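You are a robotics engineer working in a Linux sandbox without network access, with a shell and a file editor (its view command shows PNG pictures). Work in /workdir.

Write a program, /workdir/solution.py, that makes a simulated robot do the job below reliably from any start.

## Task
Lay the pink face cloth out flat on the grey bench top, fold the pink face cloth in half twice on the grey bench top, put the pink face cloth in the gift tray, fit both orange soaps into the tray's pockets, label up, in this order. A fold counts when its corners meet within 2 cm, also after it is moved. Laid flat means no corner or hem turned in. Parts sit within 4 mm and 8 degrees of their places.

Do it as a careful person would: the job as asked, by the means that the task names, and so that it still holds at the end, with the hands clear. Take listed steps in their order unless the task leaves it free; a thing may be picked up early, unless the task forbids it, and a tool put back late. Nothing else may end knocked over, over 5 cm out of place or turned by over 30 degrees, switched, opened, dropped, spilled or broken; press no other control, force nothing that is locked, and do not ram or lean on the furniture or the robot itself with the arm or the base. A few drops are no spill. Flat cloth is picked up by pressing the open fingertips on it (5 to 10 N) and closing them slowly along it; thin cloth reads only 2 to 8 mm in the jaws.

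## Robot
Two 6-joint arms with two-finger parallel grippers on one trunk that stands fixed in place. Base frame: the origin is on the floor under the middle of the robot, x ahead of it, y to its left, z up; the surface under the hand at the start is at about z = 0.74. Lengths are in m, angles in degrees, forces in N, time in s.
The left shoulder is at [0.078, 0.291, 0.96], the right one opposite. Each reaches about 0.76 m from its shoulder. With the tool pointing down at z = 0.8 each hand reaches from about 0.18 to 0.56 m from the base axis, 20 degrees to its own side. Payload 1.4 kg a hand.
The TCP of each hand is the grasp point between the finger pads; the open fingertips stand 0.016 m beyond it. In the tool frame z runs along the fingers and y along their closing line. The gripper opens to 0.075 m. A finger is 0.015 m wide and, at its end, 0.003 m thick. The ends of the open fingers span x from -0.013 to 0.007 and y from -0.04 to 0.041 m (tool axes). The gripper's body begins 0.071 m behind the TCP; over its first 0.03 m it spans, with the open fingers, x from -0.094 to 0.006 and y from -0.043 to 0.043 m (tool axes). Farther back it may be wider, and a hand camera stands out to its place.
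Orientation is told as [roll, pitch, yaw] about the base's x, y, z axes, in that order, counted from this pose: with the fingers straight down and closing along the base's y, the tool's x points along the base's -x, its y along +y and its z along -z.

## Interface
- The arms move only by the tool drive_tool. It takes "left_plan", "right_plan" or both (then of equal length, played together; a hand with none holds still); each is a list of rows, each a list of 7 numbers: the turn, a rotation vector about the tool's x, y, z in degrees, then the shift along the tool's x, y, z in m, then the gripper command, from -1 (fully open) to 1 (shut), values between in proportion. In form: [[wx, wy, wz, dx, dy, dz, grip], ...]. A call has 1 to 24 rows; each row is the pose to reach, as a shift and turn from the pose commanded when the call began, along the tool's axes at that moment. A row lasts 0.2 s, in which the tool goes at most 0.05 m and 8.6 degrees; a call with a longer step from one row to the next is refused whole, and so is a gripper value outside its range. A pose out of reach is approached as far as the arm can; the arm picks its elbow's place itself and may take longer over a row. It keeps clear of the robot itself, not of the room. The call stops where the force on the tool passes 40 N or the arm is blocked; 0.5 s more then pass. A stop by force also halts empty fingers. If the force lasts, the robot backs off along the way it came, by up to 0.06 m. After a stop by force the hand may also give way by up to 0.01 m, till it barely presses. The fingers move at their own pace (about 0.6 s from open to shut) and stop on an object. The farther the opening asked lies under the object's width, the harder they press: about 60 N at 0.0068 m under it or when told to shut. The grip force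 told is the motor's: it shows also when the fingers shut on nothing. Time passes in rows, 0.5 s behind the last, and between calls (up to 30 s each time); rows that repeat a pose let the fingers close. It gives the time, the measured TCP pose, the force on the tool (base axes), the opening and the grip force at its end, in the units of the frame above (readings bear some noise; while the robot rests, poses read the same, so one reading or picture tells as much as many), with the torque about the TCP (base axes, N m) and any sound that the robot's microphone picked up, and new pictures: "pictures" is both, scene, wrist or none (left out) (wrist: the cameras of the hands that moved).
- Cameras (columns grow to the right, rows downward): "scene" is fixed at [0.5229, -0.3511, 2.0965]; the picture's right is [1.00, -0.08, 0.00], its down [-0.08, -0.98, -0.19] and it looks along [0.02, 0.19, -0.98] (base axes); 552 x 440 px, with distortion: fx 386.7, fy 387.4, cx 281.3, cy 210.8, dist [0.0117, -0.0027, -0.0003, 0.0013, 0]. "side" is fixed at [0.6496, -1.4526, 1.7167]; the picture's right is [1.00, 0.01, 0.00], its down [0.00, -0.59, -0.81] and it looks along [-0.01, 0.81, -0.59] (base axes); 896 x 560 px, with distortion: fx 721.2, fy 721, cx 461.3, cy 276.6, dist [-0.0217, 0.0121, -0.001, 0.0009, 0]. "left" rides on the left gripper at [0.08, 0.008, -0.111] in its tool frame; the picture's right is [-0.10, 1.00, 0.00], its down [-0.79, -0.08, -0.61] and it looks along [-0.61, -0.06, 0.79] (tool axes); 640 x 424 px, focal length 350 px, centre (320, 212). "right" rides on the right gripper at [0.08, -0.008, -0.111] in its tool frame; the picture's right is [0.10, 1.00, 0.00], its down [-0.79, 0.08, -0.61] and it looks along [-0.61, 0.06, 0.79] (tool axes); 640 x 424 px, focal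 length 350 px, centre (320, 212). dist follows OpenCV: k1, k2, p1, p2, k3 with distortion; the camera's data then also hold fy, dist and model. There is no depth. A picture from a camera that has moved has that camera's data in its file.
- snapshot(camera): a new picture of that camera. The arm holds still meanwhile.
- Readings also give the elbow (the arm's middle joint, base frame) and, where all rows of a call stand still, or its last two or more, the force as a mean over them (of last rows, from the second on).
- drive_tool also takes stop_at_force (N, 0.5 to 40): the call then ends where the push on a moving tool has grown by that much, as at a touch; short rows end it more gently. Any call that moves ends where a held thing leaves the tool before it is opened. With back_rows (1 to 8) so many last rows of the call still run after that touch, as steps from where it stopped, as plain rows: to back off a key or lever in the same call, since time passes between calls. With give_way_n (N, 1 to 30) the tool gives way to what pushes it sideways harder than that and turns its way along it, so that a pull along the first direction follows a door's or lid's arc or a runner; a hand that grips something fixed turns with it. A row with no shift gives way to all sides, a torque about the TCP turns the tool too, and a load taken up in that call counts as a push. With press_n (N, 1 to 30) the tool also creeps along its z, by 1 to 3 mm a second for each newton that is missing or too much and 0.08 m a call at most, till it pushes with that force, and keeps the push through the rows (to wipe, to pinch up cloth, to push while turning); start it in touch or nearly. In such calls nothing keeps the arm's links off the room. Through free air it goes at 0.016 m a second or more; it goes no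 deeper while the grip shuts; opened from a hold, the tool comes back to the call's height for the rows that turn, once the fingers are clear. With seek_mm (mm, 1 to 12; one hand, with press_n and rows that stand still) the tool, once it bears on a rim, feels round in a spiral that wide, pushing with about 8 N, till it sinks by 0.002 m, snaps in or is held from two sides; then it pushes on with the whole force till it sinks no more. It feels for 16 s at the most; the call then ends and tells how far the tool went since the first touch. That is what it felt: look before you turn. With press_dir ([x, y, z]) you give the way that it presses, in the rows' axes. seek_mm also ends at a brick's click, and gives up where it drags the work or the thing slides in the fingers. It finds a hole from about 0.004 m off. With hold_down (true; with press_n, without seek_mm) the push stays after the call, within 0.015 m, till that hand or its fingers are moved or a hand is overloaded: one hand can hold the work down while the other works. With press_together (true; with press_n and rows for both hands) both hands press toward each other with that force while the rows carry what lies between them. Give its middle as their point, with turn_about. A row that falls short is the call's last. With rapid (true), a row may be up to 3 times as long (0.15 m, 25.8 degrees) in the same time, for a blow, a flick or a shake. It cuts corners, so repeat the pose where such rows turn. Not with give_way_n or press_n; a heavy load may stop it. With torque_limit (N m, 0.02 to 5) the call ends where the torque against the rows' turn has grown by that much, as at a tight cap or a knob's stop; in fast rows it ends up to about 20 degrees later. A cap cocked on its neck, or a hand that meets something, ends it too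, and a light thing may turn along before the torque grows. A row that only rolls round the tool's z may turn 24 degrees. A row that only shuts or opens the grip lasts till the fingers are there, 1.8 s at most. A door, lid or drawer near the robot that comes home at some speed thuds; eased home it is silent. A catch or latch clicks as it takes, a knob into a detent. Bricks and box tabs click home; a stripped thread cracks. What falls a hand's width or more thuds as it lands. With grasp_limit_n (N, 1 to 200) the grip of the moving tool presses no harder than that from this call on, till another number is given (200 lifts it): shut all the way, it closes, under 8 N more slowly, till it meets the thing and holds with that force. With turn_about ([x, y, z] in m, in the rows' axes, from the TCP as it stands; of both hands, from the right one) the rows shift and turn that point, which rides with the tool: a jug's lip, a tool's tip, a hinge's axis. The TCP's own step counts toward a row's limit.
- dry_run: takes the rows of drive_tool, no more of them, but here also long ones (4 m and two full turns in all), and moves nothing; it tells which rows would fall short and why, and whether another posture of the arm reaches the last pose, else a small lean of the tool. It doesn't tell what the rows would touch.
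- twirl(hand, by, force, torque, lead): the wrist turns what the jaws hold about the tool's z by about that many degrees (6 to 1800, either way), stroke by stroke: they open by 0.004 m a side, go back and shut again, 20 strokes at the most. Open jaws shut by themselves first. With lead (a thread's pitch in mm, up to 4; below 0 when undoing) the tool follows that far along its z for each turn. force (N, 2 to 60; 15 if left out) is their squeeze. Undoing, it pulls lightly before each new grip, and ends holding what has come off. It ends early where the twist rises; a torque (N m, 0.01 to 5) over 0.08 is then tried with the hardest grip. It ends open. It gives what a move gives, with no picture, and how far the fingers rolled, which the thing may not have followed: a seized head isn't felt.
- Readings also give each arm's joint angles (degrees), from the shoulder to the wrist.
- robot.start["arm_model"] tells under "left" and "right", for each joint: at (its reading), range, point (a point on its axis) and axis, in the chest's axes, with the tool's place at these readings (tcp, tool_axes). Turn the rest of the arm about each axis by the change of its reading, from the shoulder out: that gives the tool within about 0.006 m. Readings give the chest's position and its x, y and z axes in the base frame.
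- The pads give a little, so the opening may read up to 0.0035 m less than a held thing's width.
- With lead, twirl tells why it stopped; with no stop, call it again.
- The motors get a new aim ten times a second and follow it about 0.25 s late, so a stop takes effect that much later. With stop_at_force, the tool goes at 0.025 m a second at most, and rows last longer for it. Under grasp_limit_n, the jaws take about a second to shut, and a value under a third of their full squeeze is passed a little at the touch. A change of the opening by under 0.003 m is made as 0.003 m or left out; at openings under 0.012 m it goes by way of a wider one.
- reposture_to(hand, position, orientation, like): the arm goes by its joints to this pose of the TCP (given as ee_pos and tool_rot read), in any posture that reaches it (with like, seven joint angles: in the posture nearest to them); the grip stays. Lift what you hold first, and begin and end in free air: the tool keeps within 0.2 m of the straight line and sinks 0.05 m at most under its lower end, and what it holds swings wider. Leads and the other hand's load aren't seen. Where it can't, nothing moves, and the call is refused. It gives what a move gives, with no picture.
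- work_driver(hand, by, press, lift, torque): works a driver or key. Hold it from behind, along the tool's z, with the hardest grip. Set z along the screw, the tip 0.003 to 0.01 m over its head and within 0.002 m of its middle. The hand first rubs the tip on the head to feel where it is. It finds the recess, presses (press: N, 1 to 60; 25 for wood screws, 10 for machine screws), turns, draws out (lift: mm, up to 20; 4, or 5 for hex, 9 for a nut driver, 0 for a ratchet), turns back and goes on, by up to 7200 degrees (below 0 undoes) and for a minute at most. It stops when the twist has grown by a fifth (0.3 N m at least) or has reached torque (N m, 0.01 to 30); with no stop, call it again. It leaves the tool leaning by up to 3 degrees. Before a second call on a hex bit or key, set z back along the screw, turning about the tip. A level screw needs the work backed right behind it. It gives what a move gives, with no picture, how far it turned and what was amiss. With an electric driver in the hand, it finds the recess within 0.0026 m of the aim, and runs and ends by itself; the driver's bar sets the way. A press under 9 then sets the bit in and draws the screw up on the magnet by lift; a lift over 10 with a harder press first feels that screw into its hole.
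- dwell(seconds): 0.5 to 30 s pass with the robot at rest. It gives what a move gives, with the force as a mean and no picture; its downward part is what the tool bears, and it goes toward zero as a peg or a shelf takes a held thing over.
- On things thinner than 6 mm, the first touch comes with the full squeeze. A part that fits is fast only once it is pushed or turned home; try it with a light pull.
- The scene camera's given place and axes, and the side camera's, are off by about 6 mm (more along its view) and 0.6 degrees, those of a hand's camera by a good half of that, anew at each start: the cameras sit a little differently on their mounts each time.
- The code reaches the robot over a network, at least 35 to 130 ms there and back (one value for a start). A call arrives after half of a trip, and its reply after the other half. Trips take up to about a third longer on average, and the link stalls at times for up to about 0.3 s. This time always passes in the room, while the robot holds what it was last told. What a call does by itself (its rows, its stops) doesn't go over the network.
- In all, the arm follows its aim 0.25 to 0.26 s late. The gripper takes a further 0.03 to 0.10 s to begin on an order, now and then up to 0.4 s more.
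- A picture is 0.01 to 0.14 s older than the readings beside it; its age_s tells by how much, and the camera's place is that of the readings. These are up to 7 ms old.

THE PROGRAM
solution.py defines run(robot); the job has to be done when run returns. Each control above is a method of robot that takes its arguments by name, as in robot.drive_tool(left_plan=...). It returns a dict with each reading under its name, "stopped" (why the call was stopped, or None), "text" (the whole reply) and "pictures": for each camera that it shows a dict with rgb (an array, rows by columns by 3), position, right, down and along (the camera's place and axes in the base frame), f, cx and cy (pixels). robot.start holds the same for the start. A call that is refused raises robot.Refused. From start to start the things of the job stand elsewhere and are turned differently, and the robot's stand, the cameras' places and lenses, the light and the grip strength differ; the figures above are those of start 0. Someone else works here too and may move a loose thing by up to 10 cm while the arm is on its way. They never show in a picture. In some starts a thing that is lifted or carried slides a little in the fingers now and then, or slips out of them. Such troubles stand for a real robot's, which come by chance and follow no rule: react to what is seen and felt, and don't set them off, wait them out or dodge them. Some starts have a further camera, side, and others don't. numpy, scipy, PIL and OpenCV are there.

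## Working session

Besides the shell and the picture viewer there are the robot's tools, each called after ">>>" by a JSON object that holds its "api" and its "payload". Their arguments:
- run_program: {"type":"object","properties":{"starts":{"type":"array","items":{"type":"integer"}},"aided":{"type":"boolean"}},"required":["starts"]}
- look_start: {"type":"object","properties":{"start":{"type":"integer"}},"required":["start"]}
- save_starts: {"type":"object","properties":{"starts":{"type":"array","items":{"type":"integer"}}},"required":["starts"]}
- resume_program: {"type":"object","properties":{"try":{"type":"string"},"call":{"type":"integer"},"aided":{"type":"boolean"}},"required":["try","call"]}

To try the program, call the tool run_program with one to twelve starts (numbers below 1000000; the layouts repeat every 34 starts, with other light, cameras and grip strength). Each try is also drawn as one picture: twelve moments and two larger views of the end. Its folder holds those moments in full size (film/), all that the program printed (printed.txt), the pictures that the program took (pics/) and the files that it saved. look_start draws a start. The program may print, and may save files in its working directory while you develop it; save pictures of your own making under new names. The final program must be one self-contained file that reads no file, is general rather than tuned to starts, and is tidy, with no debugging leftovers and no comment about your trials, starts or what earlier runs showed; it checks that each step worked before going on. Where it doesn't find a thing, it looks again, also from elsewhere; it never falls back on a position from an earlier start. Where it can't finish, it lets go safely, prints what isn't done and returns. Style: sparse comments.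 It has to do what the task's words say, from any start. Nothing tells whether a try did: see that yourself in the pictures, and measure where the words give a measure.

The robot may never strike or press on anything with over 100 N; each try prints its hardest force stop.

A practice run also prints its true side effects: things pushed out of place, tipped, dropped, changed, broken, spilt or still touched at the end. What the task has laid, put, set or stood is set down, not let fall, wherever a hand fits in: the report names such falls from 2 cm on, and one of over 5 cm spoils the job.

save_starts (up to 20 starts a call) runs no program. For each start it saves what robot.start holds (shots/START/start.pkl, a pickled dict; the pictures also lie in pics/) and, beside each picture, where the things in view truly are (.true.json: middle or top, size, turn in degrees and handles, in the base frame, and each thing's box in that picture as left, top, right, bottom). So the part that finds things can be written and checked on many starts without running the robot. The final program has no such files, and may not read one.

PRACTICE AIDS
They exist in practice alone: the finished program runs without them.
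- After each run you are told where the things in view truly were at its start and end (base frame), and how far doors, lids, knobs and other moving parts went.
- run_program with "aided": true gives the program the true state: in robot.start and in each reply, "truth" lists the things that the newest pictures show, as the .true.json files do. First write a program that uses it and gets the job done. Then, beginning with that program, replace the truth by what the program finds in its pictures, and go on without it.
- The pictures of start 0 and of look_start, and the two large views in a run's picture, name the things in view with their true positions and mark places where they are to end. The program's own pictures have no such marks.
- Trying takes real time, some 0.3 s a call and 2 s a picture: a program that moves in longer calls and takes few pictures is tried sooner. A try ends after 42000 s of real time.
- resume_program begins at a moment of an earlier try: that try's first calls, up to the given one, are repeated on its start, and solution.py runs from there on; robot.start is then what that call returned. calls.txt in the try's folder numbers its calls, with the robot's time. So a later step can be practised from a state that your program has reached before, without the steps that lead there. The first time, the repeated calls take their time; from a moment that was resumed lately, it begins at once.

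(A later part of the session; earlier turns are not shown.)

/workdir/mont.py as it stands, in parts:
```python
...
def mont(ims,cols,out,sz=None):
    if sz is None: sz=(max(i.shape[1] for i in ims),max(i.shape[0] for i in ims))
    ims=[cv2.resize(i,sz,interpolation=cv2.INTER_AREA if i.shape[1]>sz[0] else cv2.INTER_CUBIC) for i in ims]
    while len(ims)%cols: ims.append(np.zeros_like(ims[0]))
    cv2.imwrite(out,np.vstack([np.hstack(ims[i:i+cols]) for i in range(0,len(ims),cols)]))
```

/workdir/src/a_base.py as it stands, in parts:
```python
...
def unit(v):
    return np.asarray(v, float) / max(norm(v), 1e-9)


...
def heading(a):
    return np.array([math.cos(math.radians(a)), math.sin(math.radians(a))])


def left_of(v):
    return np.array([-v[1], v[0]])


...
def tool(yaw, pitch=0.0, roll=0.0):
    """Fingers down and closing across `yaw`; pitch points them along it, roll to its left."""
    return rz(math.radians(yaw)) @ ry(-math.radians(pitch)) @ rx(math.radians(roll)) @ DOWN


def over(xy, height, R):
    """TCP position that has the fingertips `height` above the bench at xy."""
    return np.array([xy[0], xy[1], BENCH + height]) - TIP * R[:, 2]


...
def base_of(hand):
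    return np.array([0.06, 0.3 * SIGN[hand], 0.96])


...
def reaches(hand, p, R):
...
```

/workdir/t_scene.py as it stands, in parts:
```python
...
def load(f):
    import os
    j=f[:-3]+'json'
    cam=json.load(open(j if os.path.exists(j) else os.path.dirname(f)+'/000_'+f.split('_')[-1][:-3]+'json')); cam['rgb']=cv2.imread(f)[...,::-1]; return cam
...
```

```bash
cd /workdir; cat src/e_cloth.py
```

```text
# ---------------------------------------------------------------- the cloth

class Spot:
    """A pinch: the fingers close from round `start` to `at`; `mark` is the outline's point to steer by."""

    def __init__(self, at, mark, R, start=None):
        self.at, self.mark, self.R = at, mark, R
        self.start = at if start is None else start


def edge_spot(edge, inward, bite, width, R, mark):
    """One finger stays `bite` inside the edge while the other sweeps the edge up against it."""
    at = edge + bite * inward
    return Spot(at, mark, R, at - width / 2 * np.hypot(*R[:2, 1]) * inward)


def pair_of_grasps(places, wanted, slack):
    """Orientations for both hands that keep them apart, or None."""
    left, right = (grasps(h, places[h], wanted[h], slack)[:50] for h in HANDS)
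    for _, *turns in sorted(((a[0] + b[0], a[1], b[1]) for a in left for b in right), key=lambda p: p[0]):
        if gap_between(*[(over(places[h], 0, R), R) for h, R in zip(HANDS, turns)]) > 0.04:
            return dict(zip(HANDS, turns))
    return None


def swing_of(point, centre, to):
    """How far the cloth turns, like a trailer, when it is dragged by a point; None if it would be pushed."""
    angle = wrap(bearing(centre - point) - bearing(point - to))
    if abs(angle) > 100:
        return None
    return 2 * math.degrees(math.atan(math.tan(math.radians(angle / 2)) * math.exp(-norm(to - point) / 0.25))) - angle


class Job:
    def __init__(self, robot):
        self.rig = Rig(robot)
        self.shift = {h: np.zeros(2) for h in HANDS}
        self.sighted = set()
        self.tried = []
        self.near = np.array([0.29, 0.15])
        self.ahead = np.array([1.0, 0.0])

    def place(self, x, y):
        """A point of the work area, counted from the middle of its near side."""
        return self.near + x * self.ahead + y * left_of(self.ahead)

    def find_cloth(self):
        self.rig.park()
        view = self.rig.fixed_view()
        outline = cloth_outline(Patch(view, (0.05, -0.7), (1.0, 0.95), 0.0015))
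        if outline is None:
            raise Failed('the cloth is not to be seen')
        dev_outline(outline)  #DEV
        return outline

    def sight(self, hand, outline, mark, radius=0.035, search=0.04):
        """Update where this hand finds what the outline shows; returns the change, or None."""
        change = match_outline(self.rig.hand_view(hand), outline.points + self.shift[hand],
                               mark + self.shift[hand], radius, search if hand in self.sighted else 0.06)
        log('  sight', hand, None if change is None else (change * 1000).round(), (self.shift[hand] * 1000).round())  #DEV
        if change is not None:
            self.shift[hand] = self.shift[hand] + change
            self.sighted.add(hand)
            for other in set(HANDS) - self.sighted:
                self.shift[other] = 0.7 * self.shift[hand]
        return change

    def hover(self, outline, spots, width, height):
        """Bring the open fingers over the spots as the hands' own cameras see them."""
        rig = self.rig

        def above(z):
            return {h: [(*leaning(h, s.start + self.shift[h], z + width / 2 * abs(s.R[2, 1]), s.R), None)]
                    for h, s in spots.items()}

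        high = {h: path[0][:2] for h, path in above(height + 0.055).items()}
        if not rig.travel(high, width, then=above(height + 0.022), hold=1, pictures='wrist'):
            return False
        for look in range(3):
            changes = [self.sight(h, outline, s.mark) for h, s in spots.items()]
            if any(c is None for c in changes):
                return False
            if look and max(map(norm, changes)) < 0.008:
                break
            if not rig.move(above(height), step=0.012, hold=1, check=True):
                return False
            rig.settle(list(spots), 0.003, 2)
            rig.stay(list(spots), pictures='wrist')
        return True

    def pinch(self, outline, spots, width, hover=0.018, push=6.0, depth=0.002):
        """Pinch the cloth at the spots; False if it is not there or not caught."""
        rig, hands = self.rig, list(spots)
        if not self.hover(outline, spots, width, hover):
            return False

        def closing(hand, shares):
            spot, path = spots[hand], []
            for share in shares:
                xy = spot.at + share * (spot.start - spot.at) + self.shift[hand]
                z = max(share * width / 2 * abs(spot.R[2, 1]) + 0.001, depth) - 0.002 * (1 - share)
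                path.append((*leaning(hand, xy, z, spot.R), share * width))
            return path

        if not rig.move({h: closing(h, [1]) for h in hands}, step=0.008):
            return False
        dev_show(rig, hands, 'touch')  #DEV
        VAR['k'] += 1; var = VAR['pinches'][VAR['k'] % len(VAR['pinches'])]
        shares = {'B': [1, 0], 'C': [1, 0], 'D': [1, 0.85, 0.7, 0.55, 0.4, 0.2, 0], 'E': [1, 0.85, 0.7, 0.55, 0.4, 0.2, 0], 'F': [1, 0.7, 0.35, 0]}[var]
        limit = 50 if var in 'CE' else 200
        if not rig.move({h: closing(h, shares) for h in hands}, push=push, hold=4, grasp_limit_n=limit):
            rig.move({h: closing(h, [0]) for h in hands}, push=push, hold=2)
        dev_show(rig, hands, 'pinch' + var)  #DEV
        for fix in (250 - limit, limit):
            slack = [h for h in hands if rig.squeeze(h) < 20 and rig.width(h) > 0.001]
            if slack:
                rig.move({h: closing(h, [0]) for h in slack}, push=push, hold=4, grasp_limit_n=fix)
                dev_show(rig, slack, 'fix%d' % fix)  #DEV
        slack = [h for h in hands if rig.squeeze(h) < 20 and rig.width(h) > 0.001]
        if slack:
            rig.move({h: closing(h, [0.4, 0]) for h in slack}, push=push, hold=3)
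            dev_show(rig, slack, 'regrip')  #DEV
        return all(rig.width(h) > 0.001 for h in hands)

    def carry(self, ways, turns, step=0.02, **options):
        """Take the fingertips through (xy, height) stops; False if the cloth is lost on the way."""
        paths = {h: [(*leaning(h, xy + self.shift[h], z, turns[h]), None) for xy, z in way]
                 for h, way in ways.items()}
        done = self.rig.move(paths, step=step, check=True, **options)
        dev_show(self.rig, list(ways), 'carry')  #DEV
        return done and all(self.rig.width(h) > 0.0008 for h in ways)

    def let_go(self, hands, width=0.045):
        """Bring whatever is held down to the bench, open and lift off."""
        rig = self.rig
        paths = {}
        for hand in hands:
            p, R = rig.arms[hand].goal
            if tips(p, R)[2] > BENCH + 0.045 and 0.0008 < rig.width(hand) < 0.02:
                paths[hand] = [(*leaning(hand, tips(p, R)[:2], 0.035, R), None)]
        if paths:
            rig.move(paths)
        rig.grip(hands, width, hold=1)
        rig.rise(hands, 0.1)

    # Spreading

    def staleness(self, xy):
        return sum(norm(xy - old) < 0.03 for old in self.tried[-8:])

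    def hems(self, outline):
        """Pairs of corners that may be the ends of one hem, the likeliest first."""
        corners, found = outline.corners, []
        for i, a in enumerate(corners):
            for b in (corners[(i + k) % len(corners)] for k in (1, 2, 3)[:len(corners) - 1]):
                length = norm(b.xy - a.xy)
                doubt = (abs(length - CLOTH) + outline.bulge(a, b)
                         + 0.002 * (max(a.angle - 100, 0) + max(b.angle - 100, 0)))
                if doubt < 0.065 and length < CLOTH + 0.02:
                    doubt += 0.1 * ((a.xy + b.xy) / 2 - outline.centre) @ self.ahead
                    found.append((doubt + 0.006 * (self.staleness(a.xy) + self.staleness(b.xy)), a, b))
        return [f[1:] for f in sorted(found, key=lambda f: f[0])]

    def hem_spots(self, a, b):
        """Where both hands can take a hem by its ends, or None."""
        sideways = unit(a.xy - b.xy) @ left_of(self.ahead)
        if abs(sideways) < 0.55:
            return None
        ends = dict(zip(HANDS, (a, b) if sideways > 0 else (b, a)))
        places = {h: c.xy + 0.02 * c.inward for h, c in ends.items()}
        turns = pair_of_grasps({h: places[h] + self.shift[h] for h in HANDS},
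                               {h: across(c.inward) for h, c in ends.items()}, 40)
        return turns and {h: Spot(places[h], ends[h].xy, turns[h]) for h in HANDS}

    def hang_and_lay(self, outline, spots):
        """Lift a hem till the cloth hangs free, then draw it down flat toward the robot."""
        self.tried += [s.mark for s in spots.values()]
        if self.pinch(outline, spots, 0.044):
            hem = spots['left'].at - spots['right'].at
            half = min(norm(hem) + 0.02, CLOTH - 0.034) / 2
            square = wrap(bearing(left_of(self.ahead)) - bearing(hem))
            turns = {h: tool(yaw_of(s.R) + square, 12) for h, s in spots.items()}

            def ways(stops):
                return {h: [(self.place(0.016 + x, SIGN[h] * half), z) for x, z in stops] for h in HANDS}

            up = ways([(0.15, 0.18), (0.27, VAR['hang'])])
            if self.carry({h: [(s.at, 0.04)] + up[h] for h, s in spots.items()}, turns, 0.025, hold=3):
                dev_side(self.rig)  #DEV
                self.carry(ways([(0.27, 0.275), (0.25, 0.258), (0.19, 0.222), (0.1, 0.12), (0.03, 0.035), (0, 0.007)]),
                           turns, VAR['laystep'])
        self.let_go(HANDS)

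    def drags_to_bring(self, outline, a, b):
        """Drags by either end of a hem, costed by how well it then lies for both hands."""
        drags = []
        for corner, other, sign in ((a, b, 1), (b, a, -1)):
            for x in np.arange(0.01, 0.26, 0.03):
                for y in np.arange(-0.13, 0.2, 0.03):
                    to = self.place(x, y)
                    swing = swing_of(corner.xy, outline.centre, to)
                    if swing is not None and norm(to - corner.xy) > 0.05:
                        end = to + rz(math.radians(swing))[:2, :2] @ (other.xy - corner.xy)
                        cost = (norm(to - self.place(0.04, 0.13 * sign)) ** 2
                                + norm(end - self.place(0.04, -0.13 * sign)) ** 2
                                + 20 * min((end - self.near) @ self.ahead + 0.02, 0) ** 2)
                        drags.append((cost + 0.01 * self.staleness(corner.xy), corner, to))
        return drags

    def drags_to_open(self, outline):
        """Long outward drags, by the corners that look most like the cloth's own."""
        drags = []
        for corner in outline.corners:
            for x, y, cost in ((0.02, 0.12, 0), (0.03, -0.12, 15), (0.24, 0.17, 30), (0.2, -0.1, 40)):
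                to = self.place(x, y)
                way = to - corner.xy
                if swing_of(corner.xy, outline.centre, to) is not None and norm(way) > 0.08:
                    cost += (2 * max(corner.angle - 100, 0) + 20 * self.staleness(corner.xy)
                             + 20 * unit(way) @ corner.inward + 250 * (corner.xy - outline.centre) @ self.ahead
                             + 100 * max(0.15 - norm(way), 0))
                    drags.append((cost, corner, to))
        return drags

    def drag(self, outline, drags):
        """Carry out the cheapest drag that a hand can reach; False if there is none."""
        options = {}
        for _, corner, to in sorted(drags, key=lambda d: d[0]):
            at = corner.xy + 0.02 * corner.inward
            if corner not in options:
                options[corner] = [(*o, h) for h in HANDS
                                   for o in grasps(h, at + self.shift[h], across(corner.inward), 60)[:1]]
            usable = [o for o in options[corner] if norm(to - base_of(o[2])[:2]) < 0.62]
            if usable:
                _, R, hand = min(usable, key=lambda o: o[0])
                self.tried.append(corner.xy)
                log('PULL', hand, corner.xy, round(corner.angle), to)  #DEV
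                if self.pinch(outline, {hand: Spot(at, corner.xy, R)}, 0.044, hover=0.028):
                    way, azimuth = to - corner.xy, bearing(to - base_of(hand)[:2])
                    yaw = wrap(yaw_of(R) - azimuth) + swing_of(corner.xy, outline.centre, to)
                    stops = [(at + 0.15 * way, VAR['lift']), (at + 0.9 * way, 0.025), (at + way, 0.007)]
                    self.carry({hand: stops[:1]}, {hand: R}, 0.03) and \
                        self.carry({hand: stops[1:]}, {hand: tool(azimuth + np.clip(yaw, -95, 95))}, 0.03)
                self.let_go([hand])
                return True
        return False

    def spread(self):
        for attempt in range(VAR['attempts']):
            outline = self.find_cloth()
            if outline.is_flat() and self.near_corners(outline):
                return outline
            hems = self.hems(outline) if outline.area > 0.52 * CLOTH ** 2 else []
            log('  hems', [(a.xy.round(2), b.xy.round(2)) for a, b in hems])  #DEV
            spots = next(filter(None, (self.hem_spots(*hem) for hem in hems[:2])), None)
            if spots:
                log('LAY')  #DEV
                self.hang_and_lay(outline, spots)
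            elif not (hems and self.drag(outline, self.drags_to_bring(outline, *hems[0]))
                      or self.drag(outline, self.drags_to_open(outline))):
                raise Failed('no corner of the cloth is within reach')
        raise Failed('the cloth does not lie flat')

    # Folding

    def frame_of(self, outline):
        """The outline's corners, near left, near right, far right, far left, and its axes."""
        quad = outline.quad()
        quad = np.roll(quad, -int(np.argmin((quad + np.roll(quad, -1, 0)) @ self.ahead)), 0)
        return quad, unit(quad[2] + quad[3] - quad[0] - quad[1]), unit(quad[0] + quad[3] - quad[1] - quad[2])

    def fold_over(self, outline, spots, ends, width, top, low):
        """Pinch at the spots and lay what is pinched down at the ends, looked at on the way."""
        held = self.pinch(outline, spots, width, depth=0.002 if len(spots) == 2 else 0.004)
        turns = {h: end.R for h, end in ends.items()}

        def ways(stops):
            return {h: [(s.at + f * (ends[h].at - s.at), z) for f, z in stops] for h, s in spots.items()}

        if held and self.carry(ways([(0.03, 0.25 * top), (0.34, 0.92 * top), (0.5, top), (0.62, 0.92 * top),
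                                     (0.84, low + 0.35 * top)]), turns, hold=1, pictures='wrist'):
            for hand, end in ends.items():
                self.sight(hand, outline, end.mark, 0.022, 0.03)
            if self.carry(ways([(0.97, low + 0.008), (1, low)]), turns, 0.012, hold=1):
                self.rig.settle(list(spots), 0.003, 1)
                self.rig.stay(list(spots), pictures='wrist')  #DEV
                dev_show(self.rig, list(spots), 'placed')  #DEV
        self.let_go(list(spots), 0.05)

    def near_corners(self, outline):
        """The pinches for the first fold, if the flat cloth lies well for it."""
        quad, u, v = self.frame_of(outline)
        if norm((quad[0] + quad[1]) / 2 - self.near) > 0.05 or u @ self.ahead < 0.96:
            return None
        bite = VAR['d1']
        edges = {h: c - SIGN[h] * 0.016 * v for h, c in zip(HANDS, quad)}
        wanted = dict(zip(HANDS, ([way] for way in along(u, VAR['lean1']))))
        turns = pair_of_grasps({h: edges[h] + self.shift[h] for h in HANDS}, wanted, 10)
        return turns and {h: edge_spot(edges[h], u, bite, 0.04, turns[h], c) for h, c in zip(HANDS, quad)}

    def first_fold(self, outline):
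        quad, u, v = self.frame_of(outline)
        spots = self.near_corners(outline)
        ends = {h: Spot(c + (0.009 - VAR['d1']) * u + (0.006 - SIGN[h] * 0.016) * v, c, tool(yaw_of(spots[h].R)))
                for h, c in zip(HANDS, quad[:1:-1])}
        self.fold_over(outline, spots, ends, 0.04, 0.095, 0.011)

    def second_fold(self, outline):
        quad, u, v = self.frame_of(outline)
        bite, width, inset = VAR['d2'], 0.05, VAR['s2']
        left, right = unit(quad[0] - quad[3]), unit(quad[1] - quad[2])
        edge = quad[2] + inset * right
        options = grasps('left', edge + self.shift['left'], along(v, VAR['lean2'])[:1])
        if not options:
            raise Failed('the end of the folded cloth is out of reach')
        spot = edge_spot(edge, v, bite, width, options[0][1], quad[2] + 0.5 * inset * right)
        end = Spot(quad[3] + inset * left - (bite - 0.003) * v, quad[3] + 0.3 * inset * left, tool(bearing(u)))
        self.fold_over(outline, {'left': spot}, {'left': end}, width, 0.085, 0.019)

    def stow(self, outline, centre, yaw):
        """Hang the packet from its crease and draw it over the rim into the tray."""
        quad, u, v = self.frame_of(outline)
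        bite, width, lean = VAR['d3'], 0.06, VAR['lean3']
        edge = (quad[1] + quad[2]) / 2
        options = grasps('right', edge + 0.02 * v + self.shift['right'], along(v, lean)[:1], 5)
        if not options:
            raise Failed('the folded cloth is out of reach')
        R = options[0][1]
        spot = edge_spot(edge, v, bite, width, R, edge + 0.03 * u)
        azimuth = bearing(centre - base_of('right')[:2])
        trail = heading(azimuth + 35 + wrap(yaw - azimuth - 35, 90))
        Q = tool(bearing(trail) - 90, 0, lean)
        end = centre - ((quad.mean(0) - spot.at) @ v) * trail
        if self.pinch(outline, {'right': spot}, width, hover=0.022, depth=0.012):
            self.rig.stay(['right'], pictures='wrist')  #DEV
            up = [(spot.at, 0.04), (spot.at + 0.01 * v, 0.1), (spot.at - 0.02 * v, 0.165)]
            self.carry({'right': up}, {'right': R}, 0.02, pictures='wrist')
            dev_side(self.rig)  #DEV
            self.carry({'right': [(end + 0.15 * trail, 0.16)]}, {'right': Q}, 0.025, hold=2)
            self.carry({'right': [(end + x * trail, z) for x, z in ((0.145, 0.125), (0.1, 0.1), (0.05, 0.065))]},
                       {'right': Q}, 0.015, pictures='wrist')
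            dev_side(self.rig)  #DEV
            self.carry({'right': [(end + x * trail, z) for x, z in ((0.015, 0.035), (0, 0.024))]},
                       {'right': Q}, 0.012, pictures='wrist')
        self.let_go(['right'], 0.05)
```

```bash
cd /workdir; cat pv.py; cat mont.py; ls shots/27 shots/27/pics; python3 -c "
import json
t=json.load(open('shots/27/pics/000_right.true.json'))
for x in (t if isinstance(t,list) else t.get('things',t)): print(x)
"
```

```text
import sys,glob,cv2
from mont import mont
d=glob.glob('runs/'+sys.argv[1]+'*')[0]; cols=int(sys.argv[2]); w=int(sys.argv[3])
fs=[]
for a in sys.argv[4:]: fs+=sorted(glob.glob(d+'/pics/'+a+'*.png')) or sorted(glob.glob(d+'/'+a+'*.png')) or sorted(glob.glob(d+'/'+a+'*.jpg'))
ims=[]
for f in fs:
    im=cv2.imread(f); cv2.putText(im,f.split('/')[-1][:-4],(5,22),0,0.7,(0,0,255),2); ims.append(im)
mont(ims,cols,'v/m0.png',(w,int(w*ims[0].shape[0]/ims[0].shape[1]))); print(len(ims))
import cv2,numpy as np,sys
def mont(ims,cols,out,sz=None):
    if sz is None: sz=(max(i.shape[1] for i in ims),max(i.shape[0] for i in ims))
    ims=[cv2.resize(i,sz,interpolation=cv2.INTER_AREA if i.shape[1]>sz[0] else cv2.INTER_CUBIC) for i in ims]
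    while len(ims)%cols: ims.append(np.zeros_like(ims[0]))
    cv2.imwrite(out,np.vstack([np.hstack(ims[i:i+cols]) for i in range(0,len(ims),cols)]))
shots/27:
pics
start.pkl

shots/27/pics:
000_left.json
000_left.png
000_left.true.json
000_right.json
000_right.png
000_right.true.json
000_scene.json
000_scene.png
000_scene.true.json
000_side.json
000_side.png
000_side.true.json
{'name': 'pink face cloth', 'centre': [0.587, 0.232, 0.757], 'corners': [[0.481, 0.27, 0.752], [0.521, 0.136, 0.751], [0.715, 0.19, 0.758], [0.654, 0.277, 0.762]], 'top_z': 0.792, 'own_corners': [[0.579, 0.258, 0.743], [0.461, 0.209, 0.75], [0.521, 0.136, 0.751], [0.679, 0.175, 0.743]], 'lies_open': 0.41, 'box': [549, 235, 640, 339]}
{'name': 'grey bench top', 'top': [0.545, -0.18, 0.74], 'size': [1.18, 0.78], 'yaw': -90.0}
{'name': 'gift tray', 'top': [0.47, -0.244, 0.745], 'size': [0.194, 0.194], 'yaw': -113.0}
{'name': 'wooden gift tray', 'centre': [0.458, -0.272, 0.756], 'size': [0.268, 0.206, 0.032], 'yaw': -113.0, 'tilt': 0, 'foot_top_z': [0.74, 0.772], 'box': [101, 25, 417, 293]}
{'name': 'lemongrass guest soap', 'centre': [0.231, -0.26, 0.754], 'size': [0.052, 0.04, 0.02], 'yaw': -83.0, 'tilt': 0, 'foot_top_z': [0.744, 0.764]}
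{'name': 'lemongrass guest soap', 'centre': [0.241, -0.337, 0.754], 'size': [0.052, 0.04, 0.02], 'yaw': -83.0, 'tilt': 0, 'foot_top_z': [0.744, 0.764]}
{'name': 'white soap tray', 'centre': [0.236, -0.299, 0.744], 'size': [0.17, 0.066, 0.008], 'yaw': -83.0, 'tilt': 0, 'foot_top_z': [0.74, 0.748]}
```

```bash
cd /workdir; python3 -c "
import cv2,numpy as np
ims=[cv2.imread(f'shots/{n}/pics/000_right.png') for n in (27,15,21,3)]
cv2.imwrite('v/a.png',np.vstack([np.hstack(ims[:2]),np.hstack(ims[2:])]))
"
```

```text
(no output)
```

View /workdir/v/a.png

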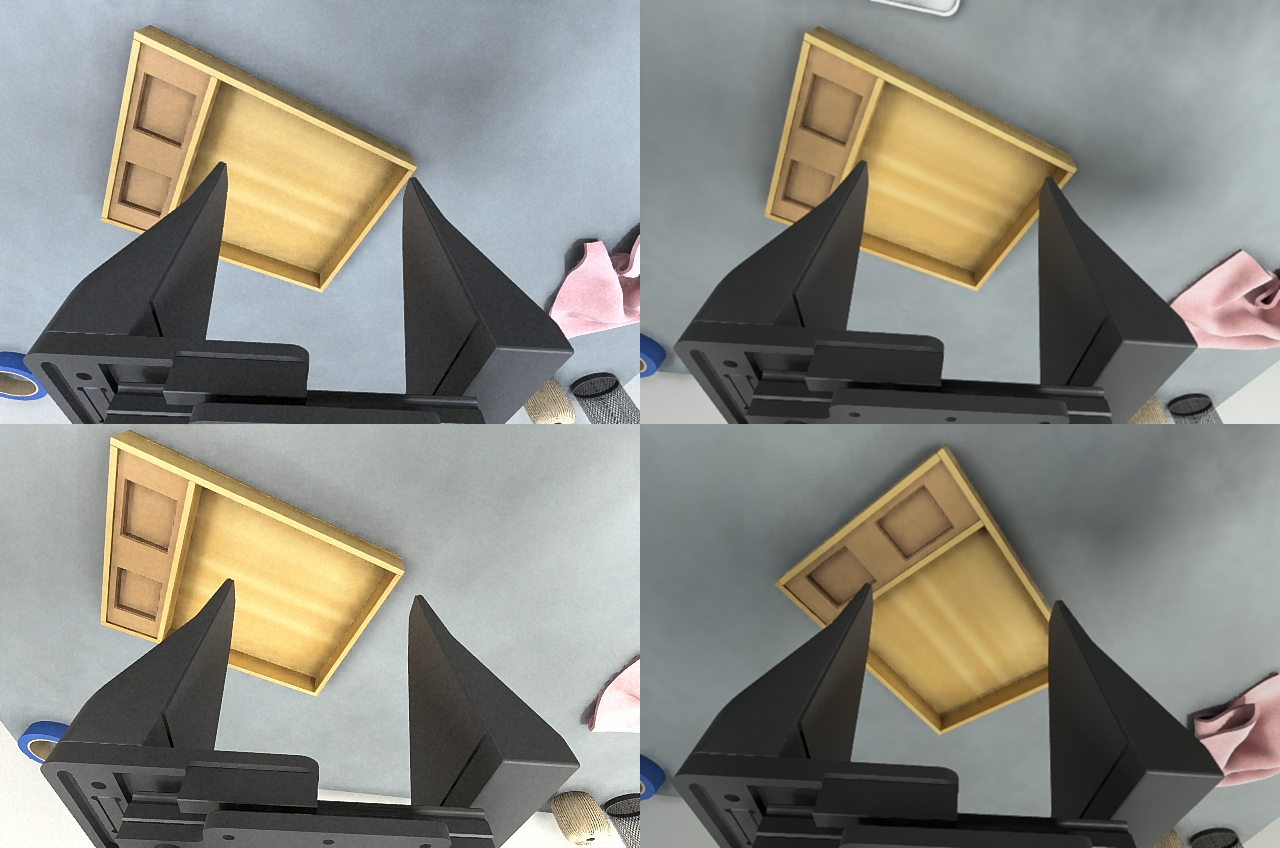

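```bash
cd /workdir; python3 -c "
import cv2,numpy as np
im=cv2.imread('shots/21/pics/000_right.png')[0:230,90:230]
a=cv2.resize(im,None,fx=4.5,fy=4.5,interpolation=cv2.INTER_CUBIC)
im=cv2.imread('shots/27/pics/000_right.png')[15:245,90:230]
b=cv2.resize(im,None,fx=4.5,fy=4.5,interpolation=cv2.INTER_CUBIC)
cv2.imwrite('v/a.png',np.hstack([a,b]))
"; ls runs/009_start5*/pics | tail -12; grep -l pocket shots/*/pics/*.true.json | head -3; cat start0/pics/000_scene.json | head -c 1500
```

```text
141_right.json
141_right.png
145_right.json
145_right.png
146_side.json
146_side.png
148_right.json
148_right.png
151_right.json
151_right.png
154_scene.json
154_scene.png
{"position": [0.5229, -0.3511, 2.0965], "right": [0.9964, -0.0846, 0.0], "down": [-0.083, -0.9776, -0.1933], "along": [0.0163, 0.1926, -0.9811], "f": 386.7, "cx": 281.3, "cy": 210.8, "fy": 387.4, "dist": [0.0117, -0.0027, -0.0003, 0.0013, 0], "model": "radial", "age_s": 0.105}
```

View /workdir/v/a.png

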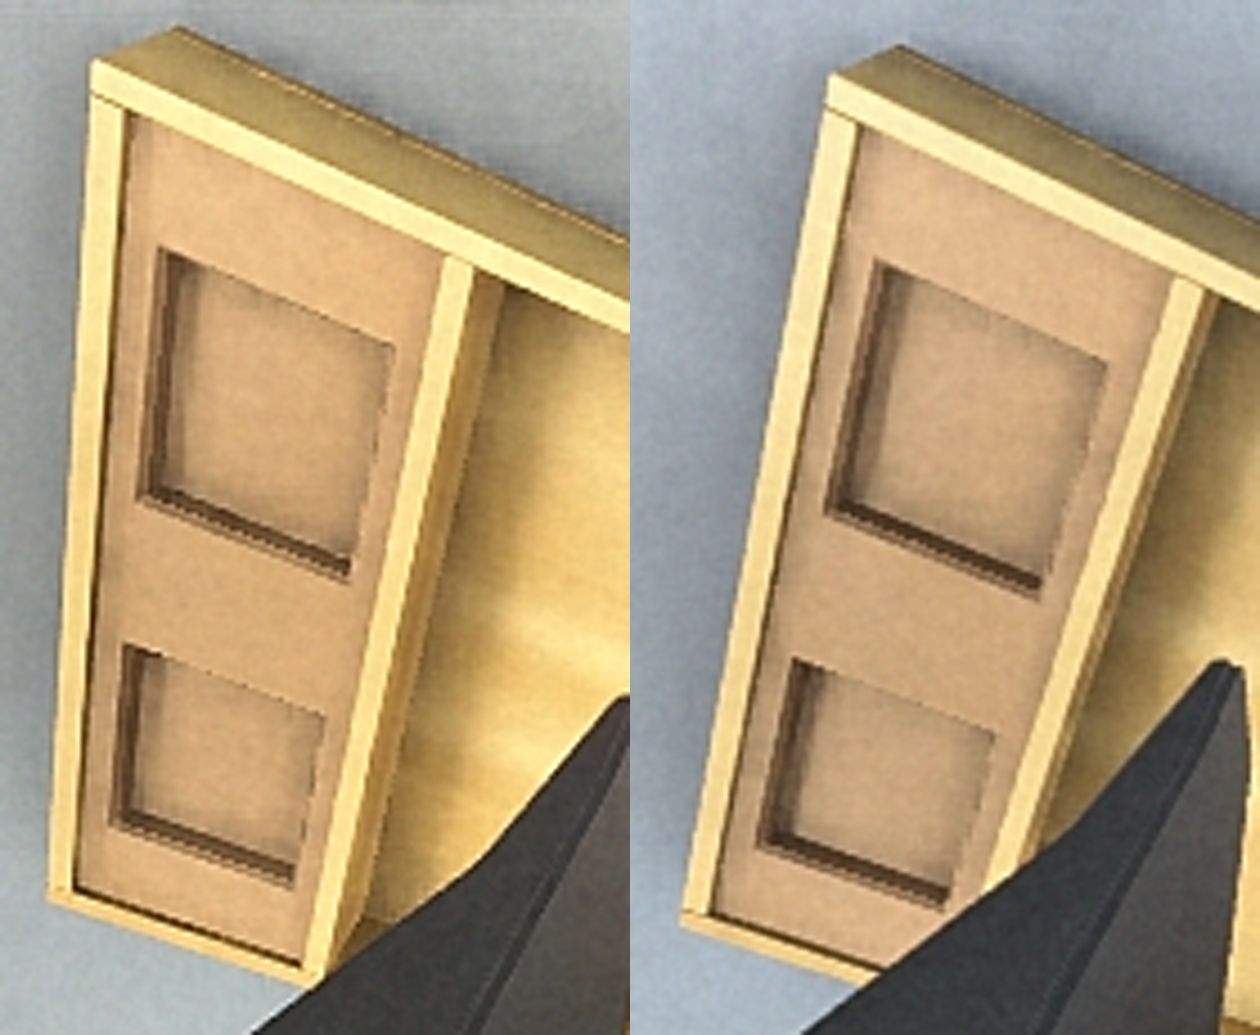

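```bash
cd /workdir; ls start0 start0/pics; python3 -c "
import cv2,numpy as np
im=cv2.imread('start0/pics/000_side.png'); print(im.shape)
cv2.imwrite('v/b.png',im)
"
```

```text
start0:
pics

start0/pics:
000_left.json
000_left.png
000_right.json
000_right.png
000_scene.json
000_scene.png
000_side.json
000_side.png
(560, 896, 3)
```

```bash
cd /workdir; cat > t3.py <<'E'
import cv2,numpy as np,json
from scipy.optimize import least_squares
np.set_printoptions(precision=1,suppress=True)
K=np.array([[350,0,320],[0,350,212],[0,0,1.]])
for n in (21,27): print(json.load(open(f'shots/{n}/pics/000_right.json')))
z=lambda X,Y,oy=0,ox=0:(90+(X-ox+.5)/4.5-.5,oy+(Y+.5)/4.5-.5)
im=cv2.imread('shots/21/pics/000_right.png')
c=np.hstack([cv2.resize(im[y-20:y+20,x-20:x+20],None,fx=12,fy=12,interpolation=cv2.INTER_CUBIC) for x,y in ((400,147),(316,265))])
cv2.imwrite('v/a.png',c)
E
python3 t3.py
```

```text
{'position': [0.2819, -0.2433, 1.0739], 'right': [-0.1063, 0.9943, 0.0106], 'down': [0.786, 0.0775, 0.6133], 'along': [0.609, 0.0735, -0.7898], 'f': 349.6, 'cx': 320.0, 'cy': 212.0, 'age_s': 0.094}
{'position': [0.2497, -0.2223, 1.0736], 'right': [-0.1018, 0.9948, 0.0116], 'down': [0.7869, 0.0734, 0.6128], 'along': [0.6087, 0.0715, -0.7902], 'f': 349.6, 'cx': 320.0, 'cy': 212.0, 'age_s': 0.031}
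```

View /workdir/v/a.png

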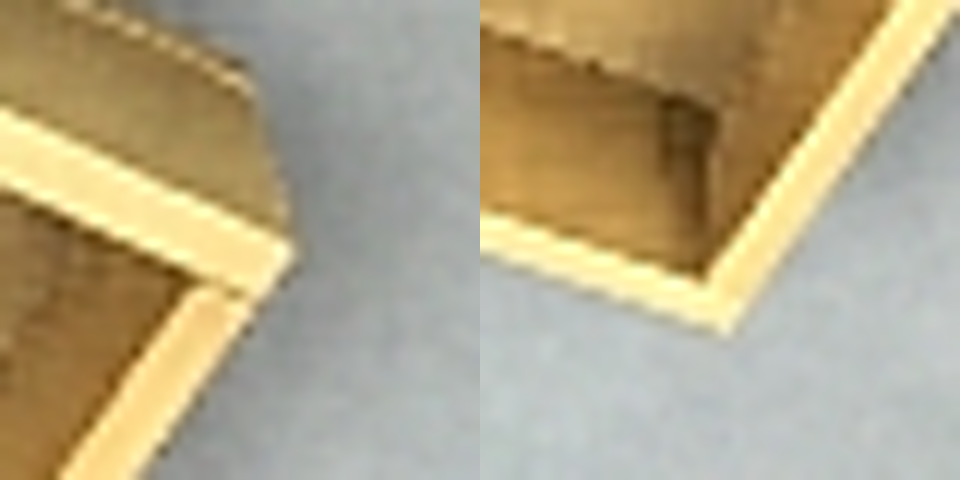

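```bash
cd /workdir; cat > t3.py <<'E'
import cv2,numpy as np,json
np.set_printoptions(precision=1,suppress=True)
K=np.array([[349.6,0,319.5],[0,349.6,211.5],[0,0,1.]])
z=lambda X,Y:(90+(X+.5)/4.5-.5,(Y+.5)/4.5-.5)
C=(380+298/12-.5,127+250/12-.5); D=(296+(727-480)/12-.5,245+338/12-.5)
# tray frame: x toward pocket end, z up, origin at rim top centre; near side is y=-103 or +103
for sy in (1,-1):
    obj=np.array([[134,103*sy,0],[134,-103*sy,0],[-134,103*sy,0],[-134,-103*sy,0]],float)
    img=np.array([z(92,62),z(49,900),C,D])
    ok,r,t=cv2.solvePnP(obj,img,K,None,flags=cv2.SOLVEPNP_IPPE)
    r,t=cv2.solvePnPRefineLM(obj,img,K,None,r,t)
    R=cv2.Rodrigues(r)[0]; cam=-R.T@t.ravel()
    if cam[2]<0: continue
    print(sy,cam,(cv2.projectPoints(obj,r,t,K,None)[0][:,0]-img).ravel())
    def hit(p,h):
        d=R.T@np.linalg.inv(K)@np.r_[p,1]; return cam+d*(h-cam[2])/d[2]
    for h in (-32,): print('foot',hit(z(178,27),h))
    for n,p in dict(inner=(128,110),innerfar=(76,886),div0=(447,252),div1=(473,264),div2=(303,960)).items(): print(n,hit(z(*p),0))
    for h in (-1,-2,-3,-4): print('insert corner',h,hit(z(76,890),h)[:2],hit(z(136,113),h)[:2],hit(z(300,970),h)[:2], 'line', hit(z(110,520),h)[:2])
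    for h in (-1,-3,-5):
        print(h,[hit(z(*p),h)[:2] for p in ((160,247),(396,345),(352,586),(134,499))])
        print(h,[hit(z(*p),h)[:2] for p in ((122,642),(328,715),(294,889),(107,826))])
    for h in (-8,-10,-12,-14): print('floor',h,hit(z(166,487),h)[:2],hit(z(350,556),h)[:2],hit(z(135,812),h)[:2],hit(z(295,862),h)[:2])
E
python3 t3.py
```

```text
-1 [  -5.8 -228.3  298.6] [ 0.  -0.1  0.   0.1 -0.1  0.1  0.1 -0.1]
foot [ 134.2 -102.8  -32. ]
inner [127.7 -97.6   0. ]
innerfar [127.9  94.8   0. ]
div0 [ 71.3 -98.    0. ]
div1 [ 66.5 -97.9   0. ]
div2 [72.3 93.6  0. ]
insert corner -1 [128.3  97.3] [126.8 -97.3] [72.8 98.6] line [126.4 -12.9]
insert corner -2 [128.8  98.3] [127.2 -96.8] [73.1 99.7] line [126.8 -12.1]
insert corner -3 [129.2  99.4] [127.7 -96.4] [ 73.4 100.8] line [127.3 -11.4]
insert corner -4 [129.6 100.5] [128.1 -96. ] [ 73.6 101.9] line [127.7 -10.7]
-1 [array([121. , -75.2]), array([ 77.4, -76.1]), array([ 77.3, -20. ]), array([122. , -20.1])]
-1 [array([122.2,  16.8]), array([77.4, 15.5]), array([77.8, 71.5]), array([122.2,  72.3])]
-3 [array([121.9, -74.2]), array([ 77.9, -75. ]), array([ 77.9, -18.6]), array([122.9, -18.7])]
-3 [array([123. ,  18.5]), array([77.9, 17.2]), array([78.4, 73.5]), array([123.1,  74.3])]
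-5 [array([122.7, -73.1]), array([ 78.5, -74. ]), array([ 78.4, -17.2]), array([123.7, -17.3])]
-5 [array([123.9,  20.1]), array([78.5, 18.8]), array([78.9, 75.5]), array([124. ,  76.3])]
floor -8 [118.9 -21.1] [ 80.7 -22.2] [119.1  71.6] [80.7 69.4]
floor -10 [119.8 -19.7] [ 81.3 -20.9] [119.9  73.5] [81.2 71.3]
floor -12 [120.6 -18.4] [ 81.9 -19.6] [120.7  75.5] [81.8 73.3]
floor -14 [121.4 -17. ] [ 82.4 -18.2] [121.5  77.5] [82.4 75.2]
```

```bash
cd /workdir; python3 -c "
import json,glob,cv2,numpy as np
from mont import mont
L=[]
for f in sorted(glob.glob('shots/*/pics/000_right.true.json')):
    t=json.load(open(f))
    for x in (t if isinstance(t,list) else t.get('things',t)):
        if 'guest soap' in x['name'] and 'box' in x: L.append((f,x['box'],x['name']))
print(len(L),set(l[2] for l in L))
ims=[]
for f,b,_ in L:
    if b[1]>2 and b[0]>2:
        im=cv2.imread(f.replace('.true.json','.png')); cx,cy=(b[0]+b[2])//2,(b[1]+b[3])//2
        im=cv2.copyMakeBorder(im,60,60,60,60,0); ims.append(im[cy:cy+120,cx:cx+120])
print(len(ims))
ims2=[]
for n in range(0,34,3):
    t=json.load(open(f'shots/{n}/pics/000_scene.true.json')); im=cv2.imread(f'shots/{n}/pics/000_scene.png')
    b=[x['box'] for x in t if x['name']=='white soap tray' and 'box' in x]
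    if b: b=b[0]; cx,cy=(b[0]+b[2])//2,(b[1]+b[3])//2; ims2.append(im[cy-40:cy+40,cx-40:cx+40])
mont(ims[:4]+ims2[:8],4,'v/a.png',(300,300))
"
```

```text
47 {'lemongrass guest soap'}
41Traceback (most recent call last):
  File "<string>", line 19, in <module>
    b=[x['box'] for x in t if x['name']=='white soap tray' and 'box' in x]
                              ~^^^^^^^^
TypeError: string indices must be integers, not 'str'
```

```bash
cd /workdir; cat > tl.py <<'E'
import json
def things(f):
    t=json.load(open(f)); return t if isinstance(t,list) else t['things']
E
python3 -c "
import json,glob,cv2,numpy as np
from mont import mont
from tl import things
ims=[]
for f in sorted(glob.glob('shots/*/pics/000_right.true.json')):
    for x in things(f):
        if 'guest soap' in x['name'] and 'box' in x:
            b=x['box']
            if b[1]>2 and b[0]>2:
                im=cv2.imread(f.replace('.true.json','.png')); cx,cy=(b[0]+b[2])//2,(b[1]+b[3])//2
                im=cv2.copyMakeBorder(im,60,60,60,60,0); ims.append(im[cy:cy+120,cx:cx+120])
ims2=[]
for n in range(0,34,2):
    t=things(f'shots/{n}/pics/000_scene.true.json'); im=cv2.imread(f'shots/{n}/pics/000_scene.png')
    b=[x['box'] for x in t if x['name']=='white soap tray' and 'box' in x]
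    if b: b=b[0]; cx,cy=(b[0]+b[2])//2,(b[1]+b[3])//2; ims2.append(im[cy-40:cy+40,cx-40:cx+40])
mont(ims[::5][:8]+ims2[:4],4,'v/a.png',(300,300))
"
```

```text
(no output)
```

View /workdir/v/a.png

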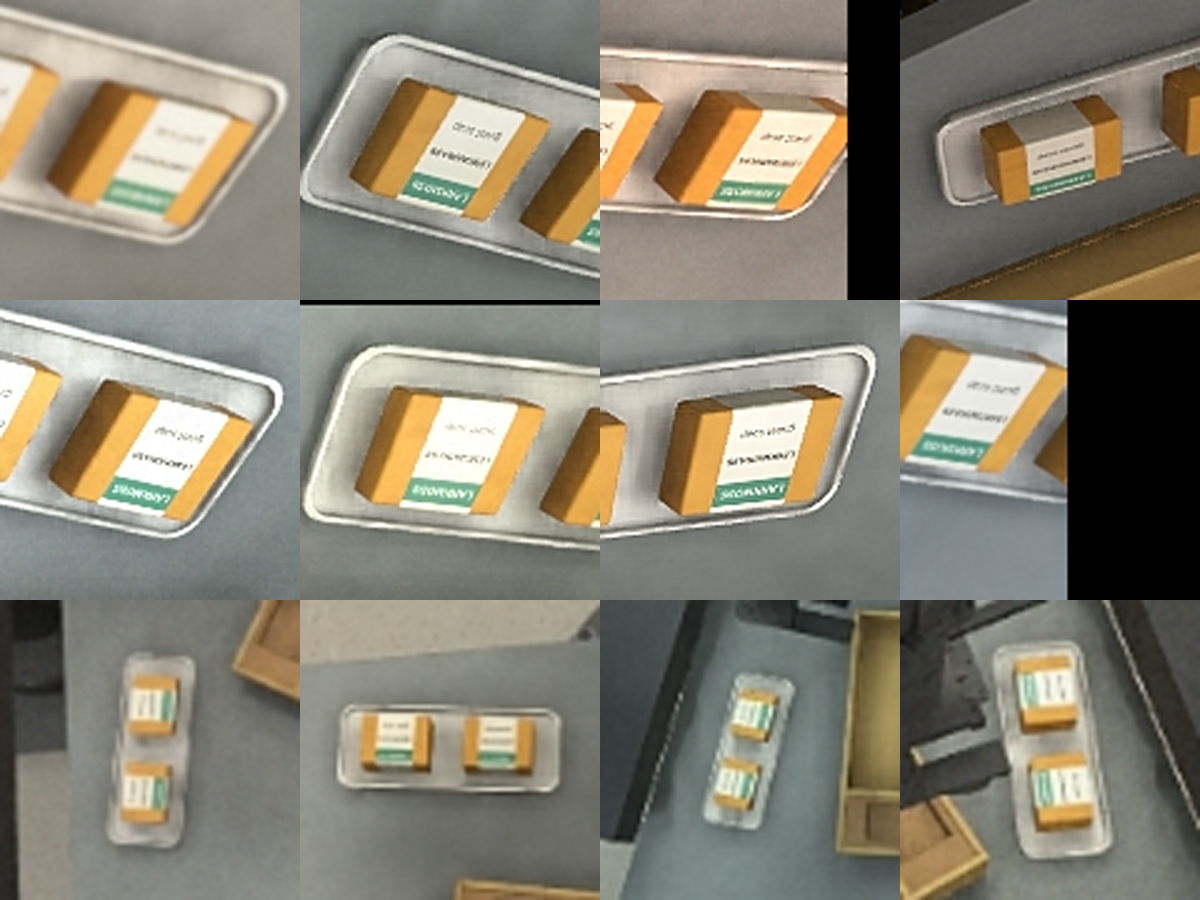

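```bash
cd /workdir; cat > t4.py <<'E'
exec(open('src/a_base.py').read())
from tl import things
import glob
np.set_printoptions(precision=3,suppress=True)
def ok(hand,xy,z,R):
    m=0.015*unit(xy-base_of(hand)[:2])
    return all(reaches(hand,over(xy+k*m,z+dz,R),R) for k,dz in ((-0.5,-0.005),(1,0),(1,0.03)))
for n in range(34):
    T={}
    for cam in ('scene','right','side','left'):
        for f in glob.glob(f'shots/{n}/pics/000_{cam}.true.json'):
            t=things(f)
            for x in t: T.setdefault(x['name'],x)
            s=[x for x in t if 'guest soap' in x['name']]
            if len(s)==2: T['soaps']=s
    t=T['wooden gift tray']; d=heading(t['yaw']); c=np.array(t['centre'][:2])
    out=f"{n:2d} tray {c} {t['yaw']:5.0f} soap x={T['soaps'][0]['centre'][0]:.2f},{T['soaps'][1]['centre'][0]:.2f} "
    for sgn in (1,-1):
        pk=c+0.1*d+sgn*0.0465*left_of(d); res=[]
        for s in T['soaps']:
            best=None
            for hand in ('right','left'):
              for grip in (0,90):
                for pitch in sorted(range(-36,37,4),key=abs):
                    a=any(ok(hand,np.array(s['centre'][:2]),0.012,tool(s['yaw']+90+grip+f,pitch)) for f in (0,180))
                    b=any(ok(hand,pk,0.031,tool(t['yaw']+grip+f,pitch)) for f in (0,180))
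                    if a and b:
                        cost=abs(pitch)+grip/30+5*(hand=='left')
                        if best is None or cost<best[0]: best=(cost,f"{hand[0]}{'LS'[grip//90]}{pitch}")
                        break
            res.append(best and best[1])
        out+=f" | {pk} {res}"
    print(out)
E
python3 t4.py
```

```text
 0 tray [ 0.521 -0.184]   151 soap x=0.28,0.27  | [ 0.411 -0.176] ['rS0', 'rS0'] | [ 0.456 -0.095] ['rS0', 'rS0']
 1 tray [ 0.406 -0.315]   -84 soap x=0.24,0.24  | [ 0.463 -0.41 ] ['rL-8', 'rL-8'] | [ 0.37  -0.419] ['rL-8', 'rL-8']
 2 tray [ 0.54  -0.198]   169 soap x=0.28,0.27  | [ 0.433 -0.225] ['rS0', 'rS0'] | [ 0.451 -0.133] ['rS0', 'rS0']
 3 tray [ 0.475 -0.211]  -136 soap x=0.23,0.24  | [ 0.435 -0.314] ['rL-8', 'rS0'] | [ 0.371 -0.247] ['rL-8', 'rS0']
 4 tray [ 0.444 -0.238]   -79 soap x=0.24,0.24  | [ 0.509 -0.327] ['rL-8', 'rL-8'] | [ 0.417 -0.345] ['rL-8', 'rL-8']
 5 tray [ 0.547 -0.215]  -109 soap x=0.29,0.29  | [ 0.558 -0.325] ['rL0', 'rL0'] | [ 0.47  -0.294] ['rL0', 'rL0']
 6 tray [ 0.459 -0.257]  -167 soap x=0.23,0.22  | [ 0.372 -0.325] ['rL-8', 'rL-8'] | [ 0.351 -0.234] ['rL-8', 'rL-8']
 7 tray [ 0.499 -0.31 ]  -116 soap x=0.25,0.24  | [ 0.497 -0.42 ] ['rS0', 'rL-8'] | [ 0.413 -0.379] ['rS0', 'rL-8']
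 8 tray [ 0.452 -0.33 ]   159 soap x=0.23,0.22  | [ 0.342 -0.338] ['rL-8', 'rL-8'] | [ 0.375 -0.251] ['rL-8', 'rL-8']
 9 tray [ 0.527 -0.076]  -146 soap x=0.29,0.28  | [ 0.47 -0.17] ['rL0', 'rS0'] | [ 0.418 -0.093] ['rL0', 'rS0']
10 tray [ 0.534 -0.204]  -140 soap x=0.28,0.27  | [ 0.487 -0.304] ['rS0', 'rS0'] | [ 0.428 -0.233] ['rS0', 'rS0']
11 tray [ 0.495 -0.323]   -78 soap x=0.30,0.29  | [ 0.561 -0.411] ['rL0', 'rL-4'] | [ 0.47 -0.43] ['rL0', 'rS0']
12 tray [ 0.431 -0.242]   -77 soap x=0.24,0.23  | [ 0.499 -0.329] ['rS0', 'rL-8'] | [ 0.408 -0.35 ] ['rS0', 'rL-8']
13 tray [ 0.527 -0.177]   -79 soap x=0.34,0.31  | [ 0.592 -0.266] ['rS20', 'rS20'] | [ 0.5   -0.284] ['rL0', 'rL0']
14 tray [ 0.578 -0.39 ]   135 soap x=0.33,0.33  | [ 0.474 -0.352] ['rL0', 'rL0'] | [ 0.54  -0.286] ['rL4', 'rL4']
15 tray [ 0.446 -0.144]  -107 soap x=0.25,0.25  | [ 0.461 -0.253] ['rS0', 'rS0'] | [ 0.372 -0.226] ['rS0', 'rS0']
16 tray [ 0.502 -0.452]  -158 soap x=0.29,0.29  | [ 0.427 -0.533] ['rS0', 'rL0'] | [ 0.392 -0.446] ['rS0', 'rL0']
17 tray [ 0.513 -0.35 ]  -177 soap x=0.29,0.30  | [ 0.416 -0.402] ['rL0', 'rL0'] | [ 0.411 -0.309] ['rL0', 'rL0']
18 tray [0.61  0.133]   -43 soap x=0.44,0.48  | [0.715 0.099] [None, None] | [0.651 0.031] [None, None]
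19 tray [ 0.488 -0.251]    72 soap x=0.29,0.28  | [ 0.475 -0.142] ['rL0', 'rS0'] | [ 0.563 -0.17 ] ['rS16', 'rS16']
20 tray [ 0.473 -0.296]   -90 soap x=0.28,0.27  | [ 0.519 -0.396] ['rL-4', 'rS4'] | [ 0.426 -0.396] ['rS0', 'rS0']
21 tray [ 0.495 -0.313]  -108 soap x=0.23,0.24  | [ 0.508 -0.422] ['rL-8', 'rL-8'] | [ 0.42  -0.394] ['rL-8', 'rL-8']
22 tray [ 0.459 -0.32 ]   144 soap x=0.24,0.24  | [ 0.351 -0.299] ['rL-8', 'rL-8'] | [ 0.405 -0.224] ['rL-8', 'rL-8']
23 tray [ 0.523 -0.386]  -137 soap x=0.28,0.28  | [ 0.482 -0.488] ['rL-4', 'rL-4'] | [ 0.418 -0.42 ] ['rS0', 'rS0']
24 tray [ 0.487 -0.13 ]  -164 soap x=0.23,0.23  | [ 0.404 -0.202] ['rL-8', 'rL-8'] | [ 0.378 -0.113] ['rL-8', 'rL-8']
25 tray [ 0.463 -0.247]  -176 soap x=0.24,0.25  | [ 0.366 -0.3  ] ['rS0', 'rS0'] | [ 0.36  -0.208] ['rS0', 'rS0']
26 tray [ 0.422 -0.36 ]    76 soap x=0.24,0.23  | [ 0.401 -0.252] ['rL-8', 'rL-8'] | [ 0.491 -0.274] ['rL-8', 'rL-8']
27 tray [ 0.458 -0.272]  -113 soap x=0.23,0.24  | [ 0.462 -0.382] ['rL-8', 'rS-4'] | [ 0.376 -0.346] ['rL-8', 'rS-4']
28 tray [ 0.558 -0.226]   106 soap x=0.34,0.34  | [ 0.486 -0.143] ['rL0', 'rL0'] | [ 0.575 -0.117] ['rS24', 'rS24']
29 tray [ 0.42  -0.436]    90 soap x=0.25,0.22  | [ 0.373 -0.336] ['rS0', 'rL-8'] | [ 0.466 -0.336] ['rS0', 'rL-8']
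30 tray [ 0.452 -0.372]   103 soap x=0.23,0.25  | [ 0.384 -0.285] ['rL-8', 'rS0'] | [ 0.475 -0.264] ['rL-8', 'rS0']
31 tray [ 0.458 -0.142]  -106 soap x=0.25,0.24  | [ 0.475 -0.251] ['rS0', 'rS-4'] | [ 0.386 -0.225] ['rS0', 'rS-4']
32 tray [ 0.481 -0.244]   162 soap x=0.25,0.24  | [ 0.372 -0.257] ['rS0', 'rS0'] | [ 0.4   -0.169] ['rS0', 'rS0']
33 tray [ 0.445 -0.273]  -119 soap x=0.23,0.21  | [ 0.437 -0.383] ['rL-8', 'rL-12'] | [ 0.356 -0.338] ['rL-8', 'rL-12']
```

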